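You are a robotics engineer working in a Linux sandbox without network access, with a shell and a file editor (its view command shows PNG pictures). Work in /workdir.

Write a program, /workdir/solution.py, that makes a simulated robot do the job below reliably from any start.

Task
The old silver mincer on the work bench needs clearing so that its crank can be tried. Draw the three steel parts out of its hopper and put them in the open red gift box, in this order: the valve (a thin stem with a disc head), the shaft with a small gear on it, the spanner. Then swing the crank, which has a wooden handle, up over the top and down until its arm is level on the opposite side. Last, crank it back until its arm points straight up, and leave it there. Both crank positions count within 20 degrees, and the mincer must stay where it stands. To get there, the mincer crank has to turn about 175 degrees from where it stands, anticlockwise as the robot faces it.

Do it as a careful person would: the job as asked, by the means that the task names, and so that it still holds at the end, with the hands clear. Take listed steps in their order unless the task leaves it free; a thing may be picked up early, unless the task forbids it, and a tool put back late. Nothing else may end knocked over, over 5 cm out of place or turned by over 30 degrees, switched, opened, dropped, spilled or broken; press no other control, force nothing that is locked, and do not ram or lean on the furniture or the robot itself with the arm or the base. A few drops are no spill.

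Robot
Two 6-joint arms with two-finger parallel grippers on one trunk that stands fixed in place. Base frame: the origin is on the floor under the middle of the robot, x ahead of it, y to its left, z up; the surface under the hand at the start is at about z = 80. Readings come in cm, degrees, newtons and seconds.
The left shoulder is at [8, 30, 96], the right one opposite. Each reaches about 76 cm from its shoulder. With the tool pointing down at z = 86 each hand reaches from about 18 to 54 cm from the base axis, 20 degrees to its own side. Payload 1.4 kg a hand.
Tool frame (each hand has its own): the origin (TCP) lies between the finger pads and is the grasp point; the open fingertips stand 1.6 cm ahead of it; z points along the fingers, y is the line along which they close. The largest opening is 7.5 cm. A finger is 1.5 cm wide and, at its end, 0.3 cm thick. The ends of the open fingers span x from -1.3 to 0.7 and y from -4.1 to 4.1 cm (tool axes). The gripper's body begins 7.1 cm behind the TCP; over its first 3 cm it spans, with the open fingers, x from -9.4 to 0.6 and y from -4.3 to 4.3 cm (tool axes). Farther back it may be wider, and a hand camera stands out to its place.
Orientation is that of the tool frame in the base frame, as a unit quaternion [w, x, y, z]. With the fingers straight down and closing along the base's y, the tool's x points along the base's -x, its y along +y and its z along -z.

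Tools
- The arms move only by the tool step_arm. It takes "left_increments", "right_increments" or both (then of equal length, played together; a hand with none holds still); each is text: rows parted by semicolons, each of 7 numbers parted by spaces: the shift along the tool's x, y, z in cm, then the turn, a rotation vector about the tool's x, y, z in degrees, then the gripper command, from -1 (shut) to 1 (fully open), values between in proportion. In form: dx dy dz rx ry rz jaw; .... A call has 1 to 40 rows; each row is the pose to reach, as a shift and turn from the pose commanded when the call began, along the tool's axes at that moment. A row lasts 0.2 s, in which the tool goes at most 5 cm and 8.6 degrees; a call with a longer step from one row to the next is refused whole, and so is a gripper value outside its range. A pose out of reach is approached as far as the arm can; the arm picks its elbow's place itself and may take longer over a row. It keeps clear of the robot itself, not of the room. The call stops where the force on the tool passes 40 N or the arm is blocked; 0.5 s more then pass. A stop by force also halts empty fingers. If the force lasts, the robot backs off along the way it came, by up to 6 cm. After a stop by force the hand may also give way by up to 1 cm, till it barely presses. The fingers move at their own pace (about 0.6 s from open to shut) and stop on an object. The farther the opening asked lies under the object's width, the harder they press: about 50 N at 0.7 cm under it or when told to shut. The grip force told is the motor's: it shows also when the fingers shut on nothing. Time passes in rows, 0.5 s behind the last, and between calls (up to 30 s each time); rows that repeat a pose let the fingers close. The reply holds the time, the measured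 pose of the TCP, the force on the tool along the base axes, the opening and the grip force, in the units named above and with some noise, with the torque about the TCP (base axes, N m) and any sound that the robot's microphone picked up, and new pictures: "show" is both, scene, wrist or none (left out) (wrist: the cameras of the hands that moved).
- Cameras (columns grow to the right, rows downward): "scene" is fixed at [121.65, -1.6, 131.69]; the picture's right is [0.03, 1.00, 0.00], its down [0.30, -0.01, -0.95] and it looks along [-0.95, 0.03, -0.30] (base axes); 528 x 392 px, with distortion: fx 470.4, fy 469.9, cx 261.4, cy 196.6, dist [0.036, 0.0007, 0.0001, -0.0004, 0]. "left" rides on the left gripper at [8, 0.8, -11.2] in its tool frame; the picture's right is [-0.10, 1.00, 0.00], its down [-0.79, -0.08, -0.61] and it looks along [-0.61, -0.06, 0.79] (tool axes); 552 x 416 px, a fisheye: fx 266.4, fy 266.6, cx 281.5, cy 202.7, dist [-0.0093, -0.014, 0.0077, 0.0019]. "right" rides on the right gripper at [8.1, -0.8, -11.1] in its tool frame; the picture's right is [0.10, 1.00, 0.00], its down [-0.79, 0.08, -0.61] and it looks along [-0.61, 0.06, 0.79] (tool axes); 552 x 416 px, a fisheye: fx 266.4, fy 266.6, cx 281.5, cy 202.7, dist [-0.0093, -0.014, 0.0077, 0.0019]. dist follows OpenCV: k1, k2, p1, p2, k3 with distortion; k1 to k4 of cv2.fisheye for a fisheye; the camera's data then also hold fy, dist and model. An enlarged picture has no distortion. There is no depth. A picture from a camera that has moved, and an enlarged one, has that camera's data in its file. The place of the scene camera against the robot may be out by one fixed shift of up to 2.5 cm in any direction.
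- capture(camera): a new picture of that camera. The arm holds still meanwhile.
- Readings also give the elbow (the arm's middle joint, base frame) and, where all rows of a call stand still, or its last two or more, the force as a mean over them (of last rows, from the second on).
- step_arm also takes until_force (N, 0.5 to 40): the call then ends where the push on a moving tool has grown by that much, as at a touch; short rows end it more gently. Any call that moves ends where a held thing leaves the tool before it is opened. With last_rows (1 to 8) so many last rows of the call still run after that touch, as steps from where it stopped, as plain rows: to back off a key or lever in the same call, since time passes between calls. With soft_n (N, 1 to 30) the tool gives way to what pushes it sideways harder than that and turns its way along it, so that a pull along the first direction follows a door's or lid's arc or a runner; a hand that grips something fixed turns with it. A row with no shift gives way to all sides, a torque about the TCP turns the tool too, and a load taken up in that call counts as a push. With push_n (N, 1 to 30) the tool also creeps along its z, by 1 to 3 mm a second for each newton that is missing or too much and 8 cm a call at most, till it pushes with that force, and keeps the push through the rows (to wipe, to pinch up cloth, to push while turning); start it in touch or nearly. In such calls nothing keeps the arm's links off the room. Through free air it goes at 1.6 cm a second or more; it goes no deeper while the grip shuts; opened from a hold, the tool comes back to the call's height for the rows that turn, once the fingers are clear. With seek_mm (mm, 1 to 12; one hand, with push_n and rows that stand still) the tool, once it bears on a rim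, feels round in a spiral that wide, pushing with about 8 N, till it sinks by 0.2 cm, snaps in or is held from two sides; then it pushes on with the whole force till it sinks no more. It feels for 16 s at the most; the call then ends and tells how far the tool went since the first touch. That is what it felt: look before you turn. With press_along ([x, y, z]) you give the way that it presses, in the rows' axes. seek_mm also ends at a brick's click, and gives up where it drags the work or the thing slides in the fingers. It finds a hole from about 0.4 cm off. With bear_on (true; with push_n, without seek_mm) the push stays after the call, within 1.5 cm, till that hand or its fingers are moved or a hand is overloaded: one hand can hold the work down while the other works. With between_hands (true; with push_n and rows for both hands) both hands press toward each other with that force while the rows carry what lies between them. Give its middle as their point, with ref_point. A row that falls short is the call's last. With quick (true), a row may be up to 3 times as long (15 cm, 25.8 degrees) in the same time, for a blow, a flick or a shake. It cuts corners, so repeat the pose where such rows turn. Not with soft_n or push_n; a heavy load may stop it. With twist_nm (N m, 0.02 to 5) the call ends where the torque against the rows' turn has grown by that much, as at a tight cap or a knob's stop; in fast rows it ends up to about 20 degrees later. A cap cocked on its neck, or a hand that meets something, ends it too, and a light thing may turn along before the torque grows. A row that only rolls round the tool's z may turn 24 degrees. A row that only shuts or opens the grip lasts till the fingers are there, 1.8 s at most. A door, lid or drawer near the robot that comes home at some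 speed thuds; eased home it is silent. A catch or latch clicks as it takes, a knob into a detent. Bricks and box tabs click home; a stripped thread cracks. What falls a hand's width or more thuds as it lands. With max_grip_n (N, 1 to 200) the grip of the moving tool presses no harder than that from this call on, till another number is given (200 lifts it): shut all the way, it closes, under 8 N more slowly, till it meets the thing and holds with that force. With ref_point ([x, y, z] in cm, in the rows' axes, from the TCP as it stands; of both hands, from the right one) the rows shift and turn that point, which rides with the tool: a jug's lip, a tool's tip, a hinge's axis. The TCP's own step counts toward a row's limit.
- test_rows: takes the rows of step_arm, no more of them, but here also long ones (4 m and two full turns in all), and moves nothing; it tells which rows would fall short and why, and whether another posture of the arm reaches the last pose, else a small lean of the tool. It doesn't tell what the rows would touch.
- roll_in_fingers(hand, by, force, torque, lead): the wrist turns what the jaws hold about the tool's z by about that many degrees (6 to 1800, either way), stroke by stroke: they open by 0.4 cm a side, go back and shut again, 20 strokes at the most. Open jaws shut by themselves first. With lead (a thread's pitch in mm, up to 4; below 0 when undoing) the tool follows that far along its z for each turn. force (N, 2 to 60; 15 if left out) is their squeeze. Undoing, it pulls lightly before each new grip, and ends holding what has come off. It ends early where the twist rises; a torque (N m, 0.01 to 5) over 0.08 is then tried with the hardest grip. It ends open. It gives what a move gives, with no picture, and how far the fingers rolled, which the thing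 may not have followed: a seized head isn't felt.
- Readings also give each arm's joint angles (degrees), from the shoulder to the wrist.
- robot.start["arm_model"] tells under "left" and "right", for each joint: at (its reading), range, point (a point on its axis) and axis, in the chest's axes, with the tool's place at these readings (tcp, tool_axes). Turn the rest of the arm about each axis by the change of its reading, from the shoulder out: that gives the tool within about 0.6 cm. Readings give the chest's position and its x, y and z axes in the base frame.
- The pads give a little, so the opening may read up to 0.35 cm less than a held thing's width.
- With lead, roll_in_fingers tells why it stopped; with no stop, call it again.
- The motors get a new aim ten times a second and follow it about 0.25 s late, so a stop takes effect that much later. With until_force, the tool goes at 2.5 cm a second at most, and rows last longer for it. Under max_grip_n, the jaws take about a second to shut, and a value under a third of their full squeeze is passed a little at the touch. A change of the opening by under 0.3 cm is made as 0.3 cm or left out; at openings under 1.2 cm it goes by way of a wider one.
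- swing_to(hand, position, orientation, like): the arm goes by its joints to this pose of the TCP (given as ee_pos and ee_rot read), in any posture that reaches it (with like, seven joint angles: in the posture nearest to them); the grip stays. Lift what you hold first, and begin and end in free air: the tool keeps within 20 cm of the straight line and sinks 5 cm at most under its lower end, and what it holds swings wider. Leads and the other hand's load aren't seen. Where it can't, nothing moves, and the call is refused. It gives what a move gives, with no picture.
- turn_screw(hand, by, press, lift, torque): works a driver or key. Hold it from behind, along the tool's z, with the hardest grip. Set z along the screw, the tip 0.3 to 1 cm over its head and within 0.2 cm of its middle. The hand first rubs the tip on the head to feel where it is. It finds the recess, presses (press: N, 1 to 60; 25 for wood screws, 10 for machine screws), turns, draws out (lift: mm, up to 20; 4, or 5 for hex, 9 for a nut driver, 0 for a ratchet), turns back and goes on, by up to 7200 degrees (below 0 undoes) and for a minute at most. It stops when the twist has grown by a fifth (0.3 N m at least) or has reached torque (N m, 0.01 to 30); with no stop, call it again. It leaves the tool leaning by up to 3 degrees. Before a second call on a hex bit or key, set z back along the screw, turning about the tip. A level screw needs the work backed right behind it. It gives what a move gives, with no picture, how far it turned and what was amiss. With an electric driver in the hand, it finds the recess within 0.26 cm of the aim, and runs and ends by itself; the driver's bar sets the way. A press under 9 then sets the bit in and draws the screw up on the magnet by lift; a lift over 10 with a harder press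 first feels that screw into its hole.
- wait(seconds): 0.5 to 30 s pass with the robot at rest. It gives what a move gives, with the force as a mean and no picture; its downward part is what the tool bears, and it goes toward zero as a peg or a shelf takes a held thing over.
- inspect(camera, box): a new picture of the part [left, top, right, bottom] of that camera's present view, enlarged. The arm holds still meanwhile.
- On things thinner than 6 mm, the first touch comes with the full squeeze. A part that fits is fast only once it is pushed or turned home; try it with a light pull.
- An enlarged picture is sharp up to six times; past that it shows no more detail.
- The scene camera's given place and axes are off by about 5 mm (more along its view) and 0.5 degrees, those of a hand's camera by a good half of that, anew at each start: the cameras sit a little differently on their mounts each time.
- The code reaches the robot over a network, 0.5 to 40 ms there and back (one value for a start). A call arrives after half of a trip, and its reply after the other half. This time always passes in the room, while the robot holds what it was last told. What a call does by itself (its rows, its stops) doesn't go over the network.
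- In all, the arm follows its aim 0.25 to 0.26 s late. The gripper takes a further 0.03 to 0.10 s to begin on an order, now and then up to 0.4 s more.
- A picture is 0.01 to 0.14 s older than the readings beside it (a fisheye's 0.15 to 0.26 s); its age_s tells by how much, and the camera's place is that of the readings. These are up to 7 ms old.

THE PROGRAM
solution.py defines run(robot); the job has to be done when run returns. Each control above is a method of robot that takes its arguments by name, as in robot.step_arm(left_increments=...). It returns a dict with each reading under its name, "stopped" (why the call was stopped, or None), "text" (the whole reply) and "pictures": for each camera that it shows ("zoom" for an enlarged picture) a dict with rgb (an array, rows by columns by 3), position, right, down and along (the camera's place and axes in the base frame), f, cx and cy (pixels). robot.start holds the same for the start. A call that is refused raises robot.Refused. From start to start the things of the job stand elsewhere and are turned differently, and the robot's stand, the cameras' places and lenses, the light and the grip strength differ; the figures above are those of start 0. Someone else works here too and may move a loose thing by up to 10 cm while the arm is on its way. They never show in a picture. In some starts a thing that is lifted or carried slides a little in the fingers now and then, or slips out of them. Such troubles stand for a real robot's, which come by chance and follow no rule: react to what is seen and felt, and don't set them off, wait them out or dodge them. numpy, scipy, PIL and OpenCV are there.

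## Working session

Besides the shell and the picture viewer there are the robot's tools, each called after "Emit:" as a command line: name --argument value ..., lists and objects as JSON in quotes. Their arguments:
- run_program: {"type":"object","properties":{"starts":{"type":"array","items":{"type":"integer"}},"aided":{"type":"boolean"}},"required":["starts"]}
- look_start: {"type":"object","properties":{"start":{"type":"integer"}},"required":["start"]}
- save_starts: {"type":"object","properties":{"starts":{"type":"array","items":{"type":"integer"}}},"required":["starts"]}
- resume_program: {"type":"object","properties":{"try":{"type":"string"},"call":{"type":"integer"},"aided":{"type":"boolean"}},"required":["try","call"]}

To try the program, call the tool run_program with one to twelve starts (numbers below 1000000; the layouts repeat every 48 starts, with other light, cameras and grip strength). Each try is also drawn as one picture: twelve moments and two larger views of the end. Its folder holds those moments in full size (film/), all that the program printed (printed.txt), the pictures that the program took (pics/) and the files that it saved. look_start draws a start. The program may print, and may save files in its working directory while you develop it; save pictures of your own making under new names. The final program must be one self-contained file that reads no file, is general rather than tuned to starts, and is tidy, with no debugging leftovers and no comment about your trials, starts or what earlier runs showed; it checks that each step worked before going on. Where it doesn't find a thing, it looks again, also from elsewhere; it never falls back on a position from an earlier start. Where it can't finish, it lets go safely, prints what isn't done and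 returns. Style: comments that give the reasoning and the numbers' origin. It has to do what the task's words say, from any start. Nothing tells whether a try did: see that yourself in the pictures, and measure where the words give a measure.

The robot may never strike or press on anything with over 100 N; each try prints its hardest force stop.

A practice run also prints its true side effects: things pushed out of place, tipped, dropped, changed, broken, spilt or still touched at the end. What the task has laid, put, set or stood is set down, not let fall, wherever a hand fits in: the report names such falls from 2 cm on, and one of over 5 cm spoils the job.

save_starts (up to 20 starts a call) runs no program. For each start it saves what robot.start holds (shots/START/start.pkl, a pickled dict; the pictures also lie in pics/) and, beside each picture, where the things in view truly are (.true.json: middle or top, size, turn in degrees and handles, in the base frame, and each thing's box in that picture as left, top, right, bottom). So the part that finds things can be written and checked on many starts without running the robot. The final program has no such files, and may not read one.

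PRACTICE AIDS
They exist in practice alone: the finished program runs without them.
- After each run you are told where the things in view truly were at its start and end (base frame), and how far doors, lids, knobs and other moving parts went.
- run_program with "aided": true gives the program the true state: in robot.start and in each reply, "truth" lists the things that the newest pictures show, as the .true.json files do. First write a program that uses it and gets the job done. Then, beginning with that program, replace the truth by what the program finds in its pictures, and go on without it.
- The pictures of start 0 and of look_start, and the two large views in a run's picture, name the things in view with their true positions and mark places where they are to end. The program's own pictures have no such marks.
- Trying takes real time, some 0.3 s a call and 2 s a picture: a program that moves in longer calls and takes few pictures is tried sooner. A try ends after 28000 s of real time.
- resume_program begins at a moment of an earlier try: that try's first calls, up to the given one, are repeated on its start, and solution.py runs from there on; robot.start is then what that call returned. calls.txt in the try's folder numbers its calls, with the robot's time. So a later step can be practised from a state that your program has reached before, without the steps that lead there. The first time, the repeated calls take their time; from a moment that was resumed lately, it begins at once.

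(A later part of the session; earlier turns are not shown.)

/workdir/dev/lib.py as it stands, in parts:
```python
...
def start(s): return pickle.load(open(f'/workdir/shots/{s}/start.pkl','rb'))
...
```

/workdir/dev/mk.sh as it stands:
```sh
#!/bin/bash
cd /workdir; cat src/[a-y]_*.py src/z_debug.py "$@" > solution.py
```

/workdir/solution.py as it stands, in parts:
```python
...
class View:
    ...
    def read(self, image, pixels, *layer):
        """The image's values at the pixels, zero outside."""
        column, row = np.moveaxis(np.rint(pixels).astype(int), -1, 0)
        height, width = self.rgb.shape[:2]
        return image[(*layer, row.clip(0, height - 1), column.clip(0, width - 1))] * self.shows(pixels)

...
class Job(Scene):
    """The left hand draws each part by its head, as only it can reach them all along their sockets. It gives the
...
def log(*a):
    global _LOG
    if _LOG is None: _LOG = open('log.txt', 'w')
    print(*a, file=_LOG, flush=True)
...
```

```bash
cd /workdir; cat dev/x_slip.py; echo ------; grep -n "NOTE survey" runs/026_start122/log.txt | cut -c1-200; grep -n "TROUBLE\|^> " runs/026_start122/log.txt | head -30; ls runs/026_start122 | head; grep -n "" runs/026_start122/calls.txt | sed -n '1,3p'
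```

```text
# practice fault: each part is let go once at a random moment of its carry
_send2 = Arm.send
_F = dict(rng=None, rows={}, due={})
def send2(self, aims, **kw):
    j = _JOB[0] if _JOB else None
    if j and self.laden and j.part is not None:
        if _F['rng'] is None: _F['rng'] = np.random.default_rng(int(self.robot.start['pictures']['scene']['rgb'].astype(int).sum()) + SALT)
        n = j.part.name
        due = _F['due'].setdefault(n, int(_F['rng'].integers(1, 36))); done = _F['rows'].get(n, 0)
        _F['rows'][n] = done + len(aims)
        if done < due <= done + len(aims):
            _send2(self, aims[:due - done], **kw)
            log('FAULT drop', n, self.side, 'row', due, 'at', j.part_pose()[:3, 3])
            self.robot.step_arm(**{self.side + '_increments': '0 0 0 0 0 0 %.2f' % ((self.width + 1.5) / 3.75 - 1)})
            self.robot.wait(seconds=1)
            return _send2(self, [self.aim])
    return _send2(self, aims, **kw)
Arm.send = send2
SALT = 0
------
26:NOTE survey (array([61.23,  0.08, 90.74,  0.65]), np.float64(5.13477565365116), array([ 60.94, -40.65,  80.  ,  83.05]))
71:NOTE survey (array([59.88,  0.68, 90.86,  1.26]), np.float64(5.427167217502009), array([ 60.56, -40.14,  80.08,  83.75]))
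303:NOTE survey (array([59.94,  0.91, 90.9 ,  1.52]), np.float64(4.179056631791775), array([ 59.92, -44.92,  80.07,  84.06]))
541:NOTE survey (array([59.89,  0.6 , 90.92,  1.22]), np.float64(5.665997512761028), array([ 60.08, -44.95,  80.08,  83.46]))
773:NOTE survey (array([59.8 ,  0.54, 90.94,  1.24]), np.float64(5.70303150651415), array([ 59.92, -45.05,  80.02,  83.58]))
1005:NOTE survey (array([59.65,  0.39, 90.98,  0.97]), np.float64(6.4542917041946755), array([ 59.89, -44.87,  79.97,  83.53]))
3:> survey
17:> find_crank left
27:> draw valve
43:> ease_out left [0.18 0.41 0.89] (2, 2, 2, 3, 3, 4, 4, 5)
51:TROUBLE in draw Trouble('the part has slipped out of the left hand')
52:> survey
62:> find_crank left
72:> find_part valve
73:> search_bench left [65.88  6.   80.  ] valve
82:> search_hopper valve
91:> search_bench right [65.88  6.   80.  ] valve
100:> search_bench right [ 65.88 -12.    80.  ] valve
109:> search_bench left [65.88 24.   80.  ] valve
118:> search_bench left [47.88  6.   80.  ] valve
127:> search_bench left [ 65.88 -12.    80.  ] valve
136:> search_bench right [ 47.88 -12.    80.  ] valve
145:> search_bench left [47.88 24.   80.  ] valve
154:> search_bench right [65.88 24.   80.  ] valve
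163:> search_box_for valve
165:> search_floor valve
174:> search_bench right [47.88  6.   80.  ] valve
183:> search_bench right [ 65.88 -30.    80.  ] valve
192:> search_bench left [65.88 42.   80.  ] valve
201:> search_bench left [ 47.88 -12.    80.  ] valve
210:> search_bench right [47.88 24.   80.  ] valve
219:> search_bench right [ 47.88 -30.    80.  ] valve
228:> search_bench left [47.88 42.   80.  ] valve
237:> search_bench left [ 65.88 -30.    80.  ] valve
246:> search_bench right [65.88 42.   80.  ] valve
247:> search_bench left [ 47.88 -30.    80.  ] valve
calls.txt
f001.jpg
f002.jpg
f004.jpg
f005.jpg
f007.jpg
f009.jpg
f011.jpg
f013.jpg
f015.jpg
1:1 1.7 s step_arm
2:2 5.0 s step_arm
3:3 5.7 s step_arm
```

```bash
cd /workdir; cat > dev/x_move.py <<'EOF'
# practice fault: the believed box is displaced once per part, as if the true one had been moved
_F = dict(rng=None, done=set(), when={})
def _fake(j, moment):
    if _F['rng'] is None: _F['rng'] = np.random.default_rng(int(j.left.robot.start['pictures']['scene']['rgb'].astype(int).sum()))
    rng, n = _F['rng'], j.part.name
    when = _F['when'].setdefault(n, rng.choice(['lay', 'lay', 'descend']))
    if when == moment and n not in _F['done']:
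        _F['done'].add(n); a = rng.uniform(0, 2 * np.pi); d = rng.uniform(1.5, 10)
        j.belief['box'][:] += [d * np.cos(a), d * np.sin(a), 0, rng.uniform(-25, 25)]
        log('FAULT box', n, moment, round(d, 1), j.belief['box'])
_lay, _cob = Job.lay, Job.come_over_box
def lay(self, part): _fake(self, 'lay'); return _lay(self, part)
Job.lay = lay
_chk = Job.check_box
def check_box(self):
    if traceback.extract_stack()[-2].name == 'lay': _fake(self, 'descend')
    r = _chk(self); log('NOTE find_part check_box', r, self.belief['box']); return r
Job.check_box = check_box
EOF
bash dev/mk.sh dev/x_move.py; python -c "import ast;ast.parse(open('solution.py').read())"
```

```text
(no output)
```

Emit:
run_program --starts '[0,3,7,23,45,111]' --aided true

```text
start 0: the program ran to its end; ended at 319 s after 244 calls; force stops 0; side effects: none; picture: runs/028_start0/film.png
truly, at the start (base frame, cm): engine valve middle [63.3, 10.3, 97.8], turned 65.0 degrees; gift box middle [53.9, -15.6, 84.8], turned -53.0 degrees; pinion shaft middle [59.8, 6.8, 98.0], turned 65.0 degrees; old spanner middle [62.0, 10.2, 97.5], turned 65.0 degrees; mincer crank middle [52.6, -1.6, 91.9], turned to -56.8 degrees (shut 0.0, open 360.0); strap drawer middle [55.7, -25.0, 66.9], slid to 0.0 (shut 0.0, open 32.0); tag drawer middle [55.7, 25.5, 66.9], slid to 0.0 (shut 0.0, open 32.0); ribbon bracelet middle [67.5, 34.0, 81.1], turned -90.0 degrees; mincer ornament middle [65.8, 9.9, 87.8], turned 90.0 degrees; leather key fob middle [70.0, -20.9, 80.3], turned -90.0 degrees; brown fob key ring middle [70.0, -16.8, 80.3], turned to -0.1 degrees (shut -120.0, open 120.0); mincer ring nut middle [67.3, 10.1, 90.7], turned to 0.0 degrees (shut 0.0, open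 120.0); sponge middle [70.0, 50.0, 81.6]; care card middle [68.5, -7.2, 80.1], turned -90.0 degrees; ribbon bracelet middle [77.5, -30.0, 81.2], turned -90.0 degrees; leather key fob middle [76.5, -20.9, 80.3], turned -90.0 degrees
truly, at the end (base frame, cm): engine valve middle [54.0, -17.2, 81.4], turned 65.0 degrees; gift box middle [53.9, -15.6, 84.8], turned -53.0 degrees; mincer crank middle [52.5, 10.5, 102.4], turned to 27.9 degrees (shut 0.0, open 360.0); mincer ornament middle [65.7, 9.8, 87.8], turned 88.0 degrees; mincer ring nut middle [67.3, 9.9, 90.7], turned to 0.0 degrees (shut 0.0, open 120.0); ribbon bracelet middle [67.5, 34.0, 81.1], turned -90.0 degrees; corded bracelet middle [70.0, -39.0, 80.8], turned -90.0 degrees; leather strap middle [66.5, -60.0, 80.2], turned -92.0 degrees; leather strap middle [72.0, -58.0, 80.2], turned -90.0 degrees; tag drawer middle [55.7, 25.5, 66.9], slid to 0.0 (shut 0.0, open 32.0); sponge middle [70.0, 50.0, 81.6]; leather key fob middle [70.0, -20.9, 80.3], turned -90.0 degrees
truly, parts that move: mincer crank turns from 0 (shut) to 360 (open) degrees: -56.8 at the start, -57.5 to 117.1 on the way, 27.9 at the end; strap drawer slides from 0 (shut) to 320 (open) mm: 0 at the start, 0 to 0 on the way, 0 at the end; tag drawer slides from 0 (shut) to 320 (open) mm: 0 at the start, 0 to 0 on the way, 0 at the end; brown fob key ring turns from -120 (shut) to 120 (open) degrees: -0.1 at the start, -0.1 to -0.1 on the way, -0.1 at the end; mincer ring nut turns from 0 (shut) to 120 (open) degrees: 0 at the start, 0 to 0 on the way, 0 at the end; brown fob rivet slides from 0 (shut) to 3 (open) mm: 0 at the start, 0 to 0 on the way, 0 at the end; teal fob key ring turns from -120 (shut) to 120 (open) degrees: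 -0.1 at the start, -0.1 to -0.1 on the way, -0.1 at the end; press lever turns from 0 (shut) to 63 (open) degrees: -0 at the start, -0 to -0 on the way, -0 at the end
Done: the three parts are in the gift box, and the crank has been over and stands upright.

start 3: the program ran to its end; ended at 316 s after 235 calls; force stops 0; side effects: none; picture: runs/028_start3/film.png
truly, at the start (base frame, cm): engine valve middle [63.3, 5.3, 97.8], turned 65.0 degrees; gift box middle [54.0, -19.4, 84.8], turned 82.0 degrees; pinion shaft middle [59.8, 1.8, 98.0], turned 65.0 degrees; old spanner middle [62.0, 5.2, 97.5], turned 65.0 degrees; mincer crank middle [52.6, -6.6, 91.9], turned to -56.8 degrees (shut 0.0, open 360.0); strap drawer middle [55.7, -30.0, 66.9], slid to 0.0 (shut 0.0, open 32.0); tag drawer middle [55.7, 20.5, 66.9], slid to 0.0 (shut 0.0, open 32.0); ribbon bracelet middle [67.5, 29.0, 81.1], turned -90.0 degrees; leather key fob middle [70.0, -25.9, 80.3], turned -90.0 degrees; brown fob key ring middle [70.0, -21.8, 80.3], turned to -0.1 degrees (shut -120.0, open 120.0); mincer ornament middle [65.8, 4.9, 87.8], turned 90.0 degrees; sponge middle [70.0, 45.0, 81.6]; care card middle [68.5, -12.2, 80.1], turned -90.0 degrees; mincer ring nut middle [67.3, 5.1, 90.7], turned to 0.0 degrees (shut 0.0, open 120.0); leather key fob middle [76.5, -25.9, 80.3], turned -90.0 degrees; ribbon bracelet middle [77.5, -35.0, 81.2], turned -90.0 degrees
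truly, at the end (base frame, cm): engine valve middle [54.5, -20.3, 81.4], turned -48.0 degrees; gift box middle [54.0, -19.5, 84.8], turned 82.0 degrees; pinion shaft middle [52.8, -21.7, 81.7], turned -30.0 degrees; old spanner middle [53.8, -18.9, 81.3], turned -5.0 degrees; mincer crank middle [52.5, 5.4, 102.4], turned to 27.8 degrees (shut 0.0, open 360.0); ribbon bracelet middle [67.5, 29.0, 81.1], turned -90.0 degrees; mincer ornament middle [65.7, 4.8, 87.8], turned 88.0 degrees; corded bracelet middle [70.0, -44.0, 80.8], turned -90.0 degrees; mincer ring nut middle [67.2, 4.9, 90.7], turned to 0.0 degrees (shut 0.0, open 120.0); sponge middle [70.0, 45.0, 81.6]; leather key fob middle [70.0, -25.9, 80.3], turned -90.0 degrees; leather strap middle [66.5, -65.0, 80.2], turned -92.0 degrees; tag drawer middle [55.7, 20.5, 66.9], slid to 0.0 (shut 0.0, open 32.0); ribbon bracelet middle [77.5, -35.0, 81.2], turned -90.0 degrees; strap drawer middle [55.7, -30.0, 66.9], slid to 0.0 (shut 0.0, open 32.0)
truly, parts that move: mincer crank turns from 0 (shut) to 360 (open) degrees: -56.8 at the start, -57.3 to 112.9 on the way, 27.8 at the end; strap drawer slides from 0 (shut) to 320 (open) mm: 0 at the start, 0 to 0 on the way, 0 at the end; tag drawer slides from 0 (shut) to 320 (open) mm: 0 at the start, 0 to 0 on the way, 0 at the end; brown fob key ring turns from -120 (shut) to 120 (open) degrees: -0.1 at the start, -0.1 to -0.1 on the way, -0.1 at the end; mincer ring nut turns from 0 (shut) to 120 (open) degrees: 0 at the start, 0 to 0 on the way, 0 at the end; teal fob key ring turns from -120 (shut) to 120 (open) degrees: -0.1 at the start, -0.1 to -0.1 on the way, -0.1 at the end; press ram slides from 0 (shut) to 30 (open) mm: 0 at the start, 0 to 0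 on the way, 0 at the end; teal fob rivet slides from 0 (shut) to 3 (open) mm: 0 at the start, 0 to 0 on the way, 0 at the end
Done: the three parts are in the gift box, and the crank has been over and stands upright.

start 7: the program ran to its end; ended at 335 s after 255 calls; force stops 0; side effects: none; picture: runs/028_start7/film.png
truly, at the start (base frame, cm): engine valve middle [68.3, 0.3, 97.8], turned 65.0 degrees; gift box middle [66.6, -37.0, 84.8], turned 175.0 degrees; pinion shaft middle [64.8, -3.2, 98.0], turned 65.0 degrees; old spanner middle [67.0, 0.2, 97.5], turned 65.0 degrees; mincer crank middle [57.6, -11.6, 91.9], turned to -56.8 degrees (shut 0.0, open 360.0); strap drawer middle [60.7, -35.0, 66.9], slid to 0.0 (shut 0.0, open 32.0); tag drawer middle [60.7, 15.5, 66.9], slid to 0.0 (shut 0.0, open 32.0); ribbon bracelet middle [72.5, 24.0, 81.1], turned -90.0 degrees; leather key fob middle [75.0, -30.9, 80.3], turned -90.0 degrees; brown fob key ring middle [75.0, -26.8, 80.3], turned to -0.1 degrees (shut -120.0, open 120.0); sponge middle [75.0, 40.0, 81.6]; care card middle [73.5, -17.2, 80.1], turned -90.0 degrees; mincer ornament middle [70.8, -0.1, 87.8], turned 90.0 degrees; leather key fob middle [81.5, -30.9, 80.3], turned -90.0 degrees; teal fob key ring middle [81.5, -26.8, 80.3], turned to -0.1 degrees (shut -120.0, open 120.0); mincer ring nut middle [72.3, 0.1, 90.7], turned to 0.0 degrees (shut 0.0, open 120.0)
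truly, at the end (base frame, cm): engine valve middle [66.4, -35.9, 81.4], turned -46.0 degrees; gift box middle [66.6, -37.0, 84.8], turned 175.0 degrees; old spanner middle [67.4, -33.4, 81.3], turned -1.0 degrees; mincer crank middle [57.5, 0.6, 102.4], turned to 28.5 degrees (shut 0.0, open 360.0); ribbon bracelet middle [72.5, 24.0, 81.1], turned -90.0 degrees; corded bracelet middle [75.0, -49.0, 80.8], turned -90.0 degrees; sponge middle [75.0, 40.0, 81.6]; mincer ornament middle [70.7, -0.2, 87.8], turned 88.0 degrees; leather key fob middle [75.0, -30.9, 80.3], turned -90.0 degrees; mincer ring nut middle [72.2, -0.1, 90.7], turned to 0.0 degrees (shut 0.0, open 120.0); brown fob key ring middle [75.0, -26.8, 80.3], turned to -0.1 degrees (shut -120.0, open 120.0); strap drawer middle [60.7, -35.0, 66.9], slid to 0.0 (shut 0.0, open 32.0)
truly, parts that move: mincer crank turns from 0 (shut) to 360 (open) degrees: -56.8 at the start, -57.3 to 112.7 on the way, 28.5 at the end; strap drawer slides from 0 (shut) to 320 (open) mm: 0 at the start, 0 to 0 on the way, 0 at the end; tag drawer slides from 0 (shut) to 320 (open) mm: 0 at the start, 0 to 0 on the way, 0 at the end; brown fob key ring turns from -120 (shut) to 120 (open) degrees: -0.1 at the start, -0.1 to -0.1 on the way, -0.1 at the end; teal fob key ring turns from -120 (shut) to 120 (open) degrees: -0.1 at the start, -0.1 to -0.1 on the way, -0.1 at the end; mincer ring nut turns from 0 (shut) to 120 (open) degrees: 0 at the start, 0 to 0 on the way, 0 at the end; brown fob rivet slides from 0 (shut) to 3 (open) mm: 0 at the start, 0 to 0 on the way, 0 at the end; press lever turns from 0 (shut) to 63 (open) degrees: -0 at the start, -0 to -0 on the way, -0 at the end
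Done: the three parts are in the gift box, and the crank has been over and stands upright.

start 23: the program ran to its end; ended at 380 s after 278 calls; force stops 0; side effects: none; picture: runs/028_start23/film.png
truly, at the start (base frame, cm): engine valve middle [73.3, 5.3, 97.8], turned 65.0 degrees; gift box middle [58.1, -14.7, 84.8], turned -71.0 degrees; pinion shaft middle [69.8, 1.8, 98.0], turned 65.0 degrees; old spanner middle [72.0, 5.2, 97.5], turned 65.0 degrees; mincer crank middle [62.6, -6.6, 91.9], turned to -56.8 degrees (shut 0.0, open 360.0); strap drawer middle [65.7, -30.0, 66.9], slid to 0.0 (shut 0.0, open 32.0); tag drawer middle [65.7, 20.5, 66.9], slid to 0.0 (shut 0.0, open 32.0); ribbon bracelet middle [77.5, 29.0, 81.1], turned -90.0 degrees; leather key fob middle [80.0, -25.9, 80.3], turned -90.0 degrees; mincer ornament middle [75.8, 4.9, 87.8], turned 90.0 degrees; care card middle [78.5, -12.2, 80.1], turned -90.0 degrees; sponge middle [80.0, 45.0, 81.6]
truly, at the end (base frame, cm): engine valve middle [55.9, -13.4, 81.4], turned 143.0 degrees; gift box middle [58.0, -14.7, 84.8], turned -71.0 degrees; mincer crank middle [62.5, 5.7, 102.4], turned to 27.9 degrees (shut 0.0, open 360.0); ribbon bracelet middle [77.5, 29.0, 81.1], turned -90.0 degrees; corded bracelet middle [80.0, -44.0, 80.8], turned -90.0 degrees; mincer ornament middle [75.7, 4.8, 87.8], turned 88.0 degrees; mincer ring nut middle [77.3, 4.9, 90.7], turned to 0.0 degrees (shut 0.0, open 120.0); leather key fob middle [80.0, -25.9, 80.3], turned -90.0 degrees; sponge middle [80.0, 45.0, 81.6]; brown fob key ring middle [80.0, -21.8, 80.3], turned to -0.1 degrees (shut -120.0, open 120.0); ribbon bracelet middle [87.5, -35.0, 81.2], turned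 -90.0 degrees; leather strap middle [76.5, -65.0, 80.2], turned -92.0 degrees; strap drawer middle [65.7, -30.0, 66.9], slid to 0.0 (shut 0.0, open 32.0); tag drawer middle [65.7, 20.5, 66.9], slid to 0.0 (shut 0.0, open 32.0); box lid middle [89.2, 26.0, 83.2], turned -86.0 degrees; leather key fob middle [86.5, -25.9, 80.3], turned -90.0 degrees
truly, parts that move: mincer crank turns from 0 (shut) to 360 (open) degrees: -56.8 at the start, -59.6 to 118.4 on the way, 27.9 at the end; strap drawer slides from 0 (shut) to 320 (open) mm: 0 at the start, 0 to 0 on the way, 0 at the end; tag drawer slides from 0 (shut) to 320 (open) mm: 0 at the start, 0 to 0 on the way, 0 at the end; mincer ring nut turns from 0 (shut) to 120 (open) degrees: 0 at the start, 0 to 0 on the way, 0 at the end; brown fob key ring turns from -120 (shut) to 120 (open) degrees: -0.1 at the start, -0.1 to -0.1 on the way, -0.1 at the end; brown fob rivet slides from 0 (shut) to 3 (open) mm: 0 at the start, 0 to 0 on the way, 0 at the end; press lever turns from 0 (shut) to 63 (open) degrees: -0 at the start, -0 to -0 on the way, -0 at the end; teal fob key ring turns from -120 (shut) to 120 (open) degrees: -0.1 at the start, -0.1 to -0.1 on the way, -0.1 at the end
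Trouble: the gift box has moved
Done: the three parts are in the gift box, and the crank has been over and stands upright.

start 45: the program ran to its end; ended at 319 s after 233 calls; force stops 0; side effects: none; picture: runs/028_start45/film.png
truly, at the start (base frame, cm): engine valve middle [73.3, 0.3, 97.8], turned 65.0 degrees; gift box middle [62.5, -39.8, 84.8], turned 115.0 degrees; pinion shaft middle [69.8, -3.2, 98.0], turned 65.0 degrees; old spanner middle [72.0, 0.2, 97.5], turned 65.0 degrees; mincer crank middle [62.6, -11.6, 91.9], turned to -56.8 degrees (shut 0.0, open 360.0); strap drawer middle [65.7, -35.0, 66.9], slid to 0.0 (shut 0.0, open 32.0); tag drawer middle [65.7, 15.5, 66.9], slid to 0.0 (shut 0.0, open 32.0); ribbon bracelet middle [77.5, 24.0, 81.1], turned -90.0 degrees; leather key fob middle [80.0, -30.9, 80.3], turned -90.0 degrees; brown fob key ring middle [80.0, -26.8, 80.3], turned to -0.1 degrees (shut -120.0, open 120.0); care card middle [78.5, -17.2, 80.1], turned -90.0 degrees; sponge middle [80.0, 40.0, 81.6]; mincer ornament middle [75.8, -0.1, 87.8], turned 90.0 degrees
truly, at the end (base frame, cm): engine valve middle [62.2, -38.7, 81.4], turned 13.0 degrees; gift box middle [62.5, -39.8, 84.8], turned 115.0 degrees; pinion shaft middle [63.2, -41.3, 81.5], turned -99.0 degrees; old spanner middle [64.8, -41.7, 83.0], turned 169.0 degrees; mincer crank middle [62.5, 0.6, 102.4], turned to 27.8 degrees (shut 0.0, open 360.0); ribbon bracelet middle [77.5, 24.0, 81.1], turned -90.0 degrees; corded bracelet middle [80.0, -49.0, 80.8], turned -90.0 degrees; sponge middle [80.0, 40.0, 81.6]; leather key fob middle [80.0, -30.9, 80.3], turned -90.0 degrees; mincer ornament middle [75.7, -0.2, 87.8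], turned 87.0 degrees; brown fob key ring middle [80.0, -26.8, 80.3], turned to -0.1 degrees (shut -120.0, open 120.0); mincer ring nut middle [77.2, -0.1, 90.7], turned to 0.0 degrees (shut 0.0, open 120.0); strap drawer middle [65.7, -35.0, 66.9], slid to 0.0 (shut 0.0, open 32.0); ribbon bracelet middle [87.5, -40.0, 81.2], turned -90.0 degrees; teal fob rivet middle [86.5, -29.5, 81.0], slid to 0.0 (shut 0.0, open 0.3); leather key fob middle [86.5, -30.9, 80.3], turned -90.0 degrees
truly, parts that move: mincer crank turns from 0 (shut) to 360 (open) degrees: -56.8 at the start, -57.3 to 118.5 on the way, 27.8 at the end; strap drawer slides from 0 (shut) to 320 (open) mm: 0 at the start, 0 to 0 on the way, 0 at the end; tag drawer slides from 0 (shut) to 320 (open) mm: 0 at the start, 0 to 0 on the way, 0 at the end; brown fob key ring turns from -120 (shut) to 120 (open) degrees: -0.1 at the start, -0.1 to -0.1 on the way, -0.1 at the end; mincer ring nut turns from 0 (shut) to 120 (open) degrees: 0 at the start, 0 to 0 on the way, 0 at the end; teal fob key ring turns from -120 (shut) to 120 (open) degrees: -0.1 at the start, -0.1 to -0.1 on the way, -0.1 at the end; brown fob rivet slides from 0 (shut) to 3 (open) mm: 0 at the start, 0 to 0 on the way, 0 at the end; teal fob rivet slides from 0 (shut) to 3 (open) mm: 0 at the start, 0 to 0 on the way, 0 at the end
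Done: the three parts are in the gift box, and the crank has been over and stands upright.

start 111: the program ran to its end; ended at 318 s after 234 calls; force stops 0; side effects: none; picture: runs/028_start111/film.png
truly, at the start (base frame, cm): engine valve middle [68.3, 0.3, 97.8], turned 65.0 degrees; gift box middle [48.9, -36.3, 84.8], turned -103.0 degrees; pinion shaft middle [64.8, -3.2, 98.0], turned 65.0 degrees; old spanner middle [67.0, 0.2, 97.5], turned 65.0 degrees; mincer crank middle [57.6, -11.6, 91.9], turned to -56.8 degrees (shut 0.0, open 360.0); tag drawer middle [60.7, 15.5, 66.9], slid to 0.0 (shut 0.0, open 32.0); ribbon bracelet middle [72.5, 24.0, 81.1], turned -90.0 degrees; sponge middle [75.0, 40.0, 81.6]; strap drawer middle [60.7, -35.0, 66.9], slid to 0.0 (shut 0.0, open 32.0); mincer ornament middle [70.8, -0.1, 87.8], turned 90.0 degrees; mincer ring nut middle [72.3, 0.1, 90.7], turned to 0.0 degrees (shut 0.0, open 120.0)
truly, at the end (base frame, cm): engine valve middle [48.4, -35.4, 81.4], turned -54.0 degrees; gift box middle [48.9, -36.3, 84.8], turned -103.0 degrees; pinion shaft middle [48.4, -37.6, 81.5], turned -127.0 degrees; old spanner middle [49.6, -32.1, 80.6], turned -92.0 degrees; mincer crank middle [57.5, 0.4, 102.4], turned to 27.5 degrees (shut 0.0, open 360.0); ribbon bracelet middle [72.5, 24.0, 81.1], turned -90.0 degrees; corded bracelet middle [75.0, -49.0, 80.8], turned -90.0 degrees; sponge middle [75.0, 40.0, 81.6]; leather key fob middle [75.0, -30.9, 80.3], turned -90.0 degrees; mincer ornament middle [70.7, -0.3, 87.8], turned 88.0 degrees; brown fob key ring middle [75.0, -26.8, 80.3], turned to -0.1 degrees (shut -120.0, open 120.0); mincer ring nut middle [72.2, -0.1, 90.7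], turned to 0.0 degrees (shut 0.0, open 120.0); strap drawer middle [60.7, -35.0, 66.9], slid to 0.0 (shut 0.0, open 32.0); ribbon bracelet middle [82.5, -40.0, 81.2], turned -90.0 degrees
truly, parts that move: mincer crank turns from 0 (shut) to 360 (open) degrees: -56.8 at the start, -57.2 to 117.6 on the way, 27.5 at the end; tag drawer slides from 0 (shut) to 320 (open) mm: 0 at the start, 0 to 0 on the way, 0 at the end; strap drawer slides from 0 (shut) to 320 (open) mm: 0 at the start, 0 to 0 on the way, 0 at the end; mincer ring nut turns from 0 (shut) to 120 (open) degrees: 0 at the start, 0 to 0 on the way, 0 at the end; brown fob rivet slides from 0 (shut) to 3 (open) mm: 0 at the start, 0 to 0 on the way, 0 at the end; brown fob key ring turns from -120 (shut) to 120 (open) degrees: -0.1 at the start, -0.1 to -0.1 on the way, -0.1 at the end; teal fob key ring turns from -120 (shut) to 120 (open) degrees: -0.1 at the start, -0.1 to -0.1 on the way, -0.1 at the end; teal fob rivet slides from 0 (shut) to 3 (open) mm: 0 at the start, 0 to 0 on the way, 0 at the end
Done: the three parts are in the gift box, and the crank has been over and stands upright.
```

```bash
cd /workdir; python dev/sm.py 028 | cut -c1-220
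```

```text
== 028_start0
   61.6 FAULT box valve lay 9.0 [ 58.6  -23.34  79.94  30.62]
   67.0 NOTE find_part check_box False [ 58.6  -23.34  79.94  30.62]
   74.4 NOTE find_part check_box True [ 53.98 -16.36  79.92  36.59]
   78.9 NOTE find_part check_box True [ 54.05 -16.49  80.    37.57]
   141.0 FAULT box shaft lay 2.1 [ 56.05 -17.16  80.02  51.85]
   146.8 NOTE find_part check_box True [ 54.3  -16.66  80.03  37.31]
   150.1 NOTE find_part check_box True [ 53.72 -16.64  80.05  36.05]
   154.6 NOTE find_part check_box True [ 53.87 -16.42  80.04  36.38]
   212.4 FAULT box spanner lay 5.6 [ 59.24 -14.37  80.03  51.85]
   218.1 NOTE find_part check_box False [ 59.24 -14.37  80.03  51.85]
   225.7 NOTE find_part check_box True [ 54.23 -16.42  80.    37.11]
   228.8 NOTE find_part check_box True [ 54.11 -16.51  80.04  36.97]
   233.3 NOTE find_part check_box True [ 54.13 -16.48  80.08  36.65]
    find_crank 5.6 5.4 32.0 90.9 | laying 0.89 0.86 0.87 0.81 0.76 0.77 0.79 0.74 0.77 0.77 | descend 0.2 -0.2 0.3 0.5 -0.0 1.8 | see_near_end 0.001 0.003 0.013 | dist #53:54 #93:21 #94:13 #137:24 | search_floor True Tru
    find_mincer 32(#4 chi1)
    see_mincer 31(#5 chi0) 30(#168 chi4)
    see_box 18(#40 chi14) 12(#121 chi10)
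    see_held 52(#75 chi21)
== 028_start111
   62.2 FAULT box valve lay 5.7 [ 49.5  -30.85  79.94  96.76]
   68.4 NOTE find_part check_box True [ 49.12 -35.57  79.95  78.66]
   71.2 NOTE find_part check_box True [ 49.03 -35.83  79.96  78.98]
   76.5 NOTE find_part check_box True [ 49.   -36.18  79.96  78.38]
   138.8 FAULT box shaft lay 7.8 [ 55.32 -31.54  79.98  92.05]
   145.2 NOTE find_part check_box False [ 55.32 -31.54  79.98  92.05]
   152.9 NOTE find_part check_box True [ 48.93 -36.35  79.98  77.35]
   158.3 NOTE find_part check_box True [ 49.03 -36.38  80.02  77.75]
   218.4 FAULT box spanner lay 3.7 [ 46.61 -33.61  80.02  88.95]
   223.3 NOTE find_part check_box True [ 49.24 -35.61  80.    78.54]
   226.2 NOTE find_part check_box True [ 49.15 -36.22  80.    77.31]
   230.7 NOTE find_part check_box True [ 49.13 -36.12  80.    78.02]
    find_crank 5.6 6.8 44.8 89.8 | laying 0.83 0.85 0.83 0.81 0.82 0.79 0.81 0.78 0.79 | descend -0.3 -0.0 0.1 0.1 -0.1 -0.1 | see_near_end 0.002 0.001 0.014 | dist #49:39 #88:17 #89:11 #125:25 | search_floor True True T
    see_mincer 29(#156 chi3)
    see_box 64(#40 chi34) 16(#77 chi8)
== 028_start23
   64.9 FAULT box valve lay 4.9 [ 61.19 -18.04  79.92  -2.86]
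   71.0 NOTE find_part check_box False [ 61.19 -18.04  79.92  -2.86]
   78.5 NOTE find_part check_box True [ 57.8  -15.09  79.96  17.93]
   82.0 NOTE find_part check_box True [ 57.36 -15.21  79.96  16.79]
   86.2 NOTE find_part check_box True [ 57.29 -15.2   79.98  17.86]
   152.0 FAULT box shaft lay 7.6 [54.44 -8.48 79.96 39.84]
   158.4 NOTE find_part check_box False [54.44 -8.48 79.96 39.84]
   166.1 NOTE find_part check_box True [ 57.53 -15.44  79.98  17.84]
   172.5 NOTE find_part check_box True [ 57.24 -15.56  80.    17.99]
   240.5 NOTE find_part check_box True [ 57.68 -15.62  79.93  17.85]
   245.0 FAULT box spanner descend 7.8 [61.28 -8.69 79.93  3.3 ]
   245.0 NOTE find_part check_box False [61.28 -8.69 79.93  3.3 ]
   247.1 TROUBLE in lay Trouble('the gift box has moved')
   279.2 NOTE find_part check_box True [ 57.45 -15.54  79.93  17.83]
   283.8 NOTE find_part check_box True [ 57.37 -15.53  79.96  18.15]
    find_crank 6.6 2.2 3.3 33.4 90.8 | laying -inf 0.6 0.63 0.62 0.63 -inf 0.75 0.76 0.76 -0.04 0.64 0.65 0.66 | descend -0.1 0.1 -0.0 0.0 0.1 0.3 0.6 | see_near_end 0.004 0.006 0.031 | dist #56:42 #97:26 #98:18 #153:15 
    find_mincer 32(#4 chi2)
    see_mincer 30(#5 chi0) 29(#130 chi2) 29(#156 chi1) 24(#184 chi3)
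    see_box 22(#40 chi20) 24(#84 chi15) 21(#128 chi13)
    see_held 31(#67 chi5) 28(#69 chi8) 28(#74 chi1) 32(#75 chi4) 26(#76 chi12) 44(#78 chi29) 50(#110 chi28) 31(#117 chi4)
== 028_start3
   71.5 NOTE find_part check_box True [ 53.52 -19.92  79.89  -6.98]
   76.1 FAULT box valve descend 3.8 [ 50.52 -17.67  79.89 -10.21]
   76.1 NOTE find_part check_box True [ 53.5  -19.95  79.89  -7.42]
   138.2 FAULT box shaft lay 7.2 [ 57.81 -25.26  79.92 -28.36]
   143.9 NOTE find_part check_box False [ 57.81 -25.26  79.92 -28.36]
   151.7 NOTE find_part check_box True [ 53.09 -20.18  80.02  83.05]
   156.4 NOTE find_part check_box True [ 53.06 -20.17  80.09  82.84]
   214.4 FAULT box spanner lay 4.9 [ 48.26 -21.2   80.09  77.77]
   220.3 NOTE find_part check_box True [ 53.   -19.91  80.06  82.71]
   224.8 NOTE find_part check_box True [ 52.98 -19.91  80.06  82.67]
   229.4 NOTE find_part check_box True [ 53.15 -19.83  80.04  82.88]
    find_crank 5.6 6.0 46.3 90.5 | laying 0.89 0.8 0.83 0.83 0.77 0.69 0.68 0.66 | descend 0.4 0.0 0.0 -0.1 0.1 -0.2 | see_near_end 0.0 0.001 0.05 | dist #49:31 #90:12 #91:16 #130:13 | search_floor True False False | swi
    see_mincer 32(#159 chi2)
    see_box 11(#77 chi18)
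    see_held 32(#62 chi9)
== 028_start45
   68.5 NOTE find_part check_box True [ 62.48 -40.04  79.94  23.76]
   73.1 FAULT box valve descend 6.4 [ 67.48 -43.99  79.94  18.96]
   73.1 NOTE find_part check_box True [ 62.43 -40.32  79.94  22.46]
   136.1 FAULT box shaft lay 5.0 [ 64.3  -45.05  79.92  -2.21]
   141.9 NOTE find_part check_box False [ 64.3  -45.05  79.92  -2.21]
   150.1 NOTE find_part check_box True [ 62.4  -40.07  79.99  24.25]
   154.7 NOTE find_part check_box True [ 62.36 -40.2   80.    23.89]
   212.2 FAULT box spanner lay 4.3 [ 60.73 -36.33  80.    16.3 ]
   217.5 NOTE find_part check_box True [ 62.42 -39.35  79.99  24.21]
   221.8 NOTE find_part check_box True [ 62.66 -39.82  79.98  24.14]
   226.3 NOTE find_part check_box True [ 62.68 -40.01  80.    24.9 ]
    find_crank 3.9 5.2 44.2 90.4 | laying 0.87 0.88 0.83 0.66 0.78 0.72 0.75 0.7 | descend 0.5 0.4 0.2 0.3 0.1 2.1 | see_near_end 0.002 0.001 0.02 | dist #47:32 | search_floor True False False | swing 55>48.0 93>90.8 133
    see_mincer 32(#5 chi0) 31(#154 chi1)
    see_box 67(#42 chi27) 20(#75 chi9)
    see_held 57(#98 chi29)
== 028_start7
   62.7 FAULT box valve lay 8.5 [ 68.96 -45.12  80.    71.35]
   67.9 NOTE find_part check_box False [ 68.96 -45.12  80.    71.35]
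   76.5 NOTE find_part check_box True [ 66.91 -37.07  80.02  84.91]
   81.0 NOTE find_part check_box True [ 66.91 -36.73  80.02  85.02]
   146.1 FAULT box shaft lay 8.6 [ 58.86 -34.06  80.03 108.12]
   151.7 NOTE find_part check_box False [ 58.86 -34.06  80.03 108.12]
   159.4 NOTE find_part check_box True [ 66.94 -37.2   80.01  85.2 ]
   164.8 NOTE find_part check_box True [ 66.88 -36.92  80.03  85.07]
   226.8 FAULT box spanner lay 10.0 [ 73.41 -29.21  80.05  78.35]
   231.8 NOTE find_part check_box False [ 73.41 -29.21  80.05  78.35]
   240.0 NOTE find_part check_box True [ 67.16 -36.56  79.98  85.92]
   245.2 NOTE find_part check_box True [ 66.94 -36.8   80.    85.7 ]
    find_crank 5.4 5.3 45.6 91.4 | laying 0.75 0.42 0.74 0.59 0.54 0.87 0.61 0.62 -0.28 0.54 | descend -0.1 0.1 0.2 -0.1 -0.5 0.1 | see_near_end 0.001 0.002 0.013 | dist #51:11 | search_floor False False False | swing 55
    see_mincer 28(#158 chi2)
    see_box 31(#40 chi11) 22(#79 chi20) 24(#118 chi13)
```

```bash
cd /workdir; sed -i 's/^SALT = 0/SALT = 5/' dev/x_slip.py; bash dev/mk.sh dev/x_slip.py; python -c "import ast;ast.parse(open('solution.py').read())"
```

```text
(no output)
```

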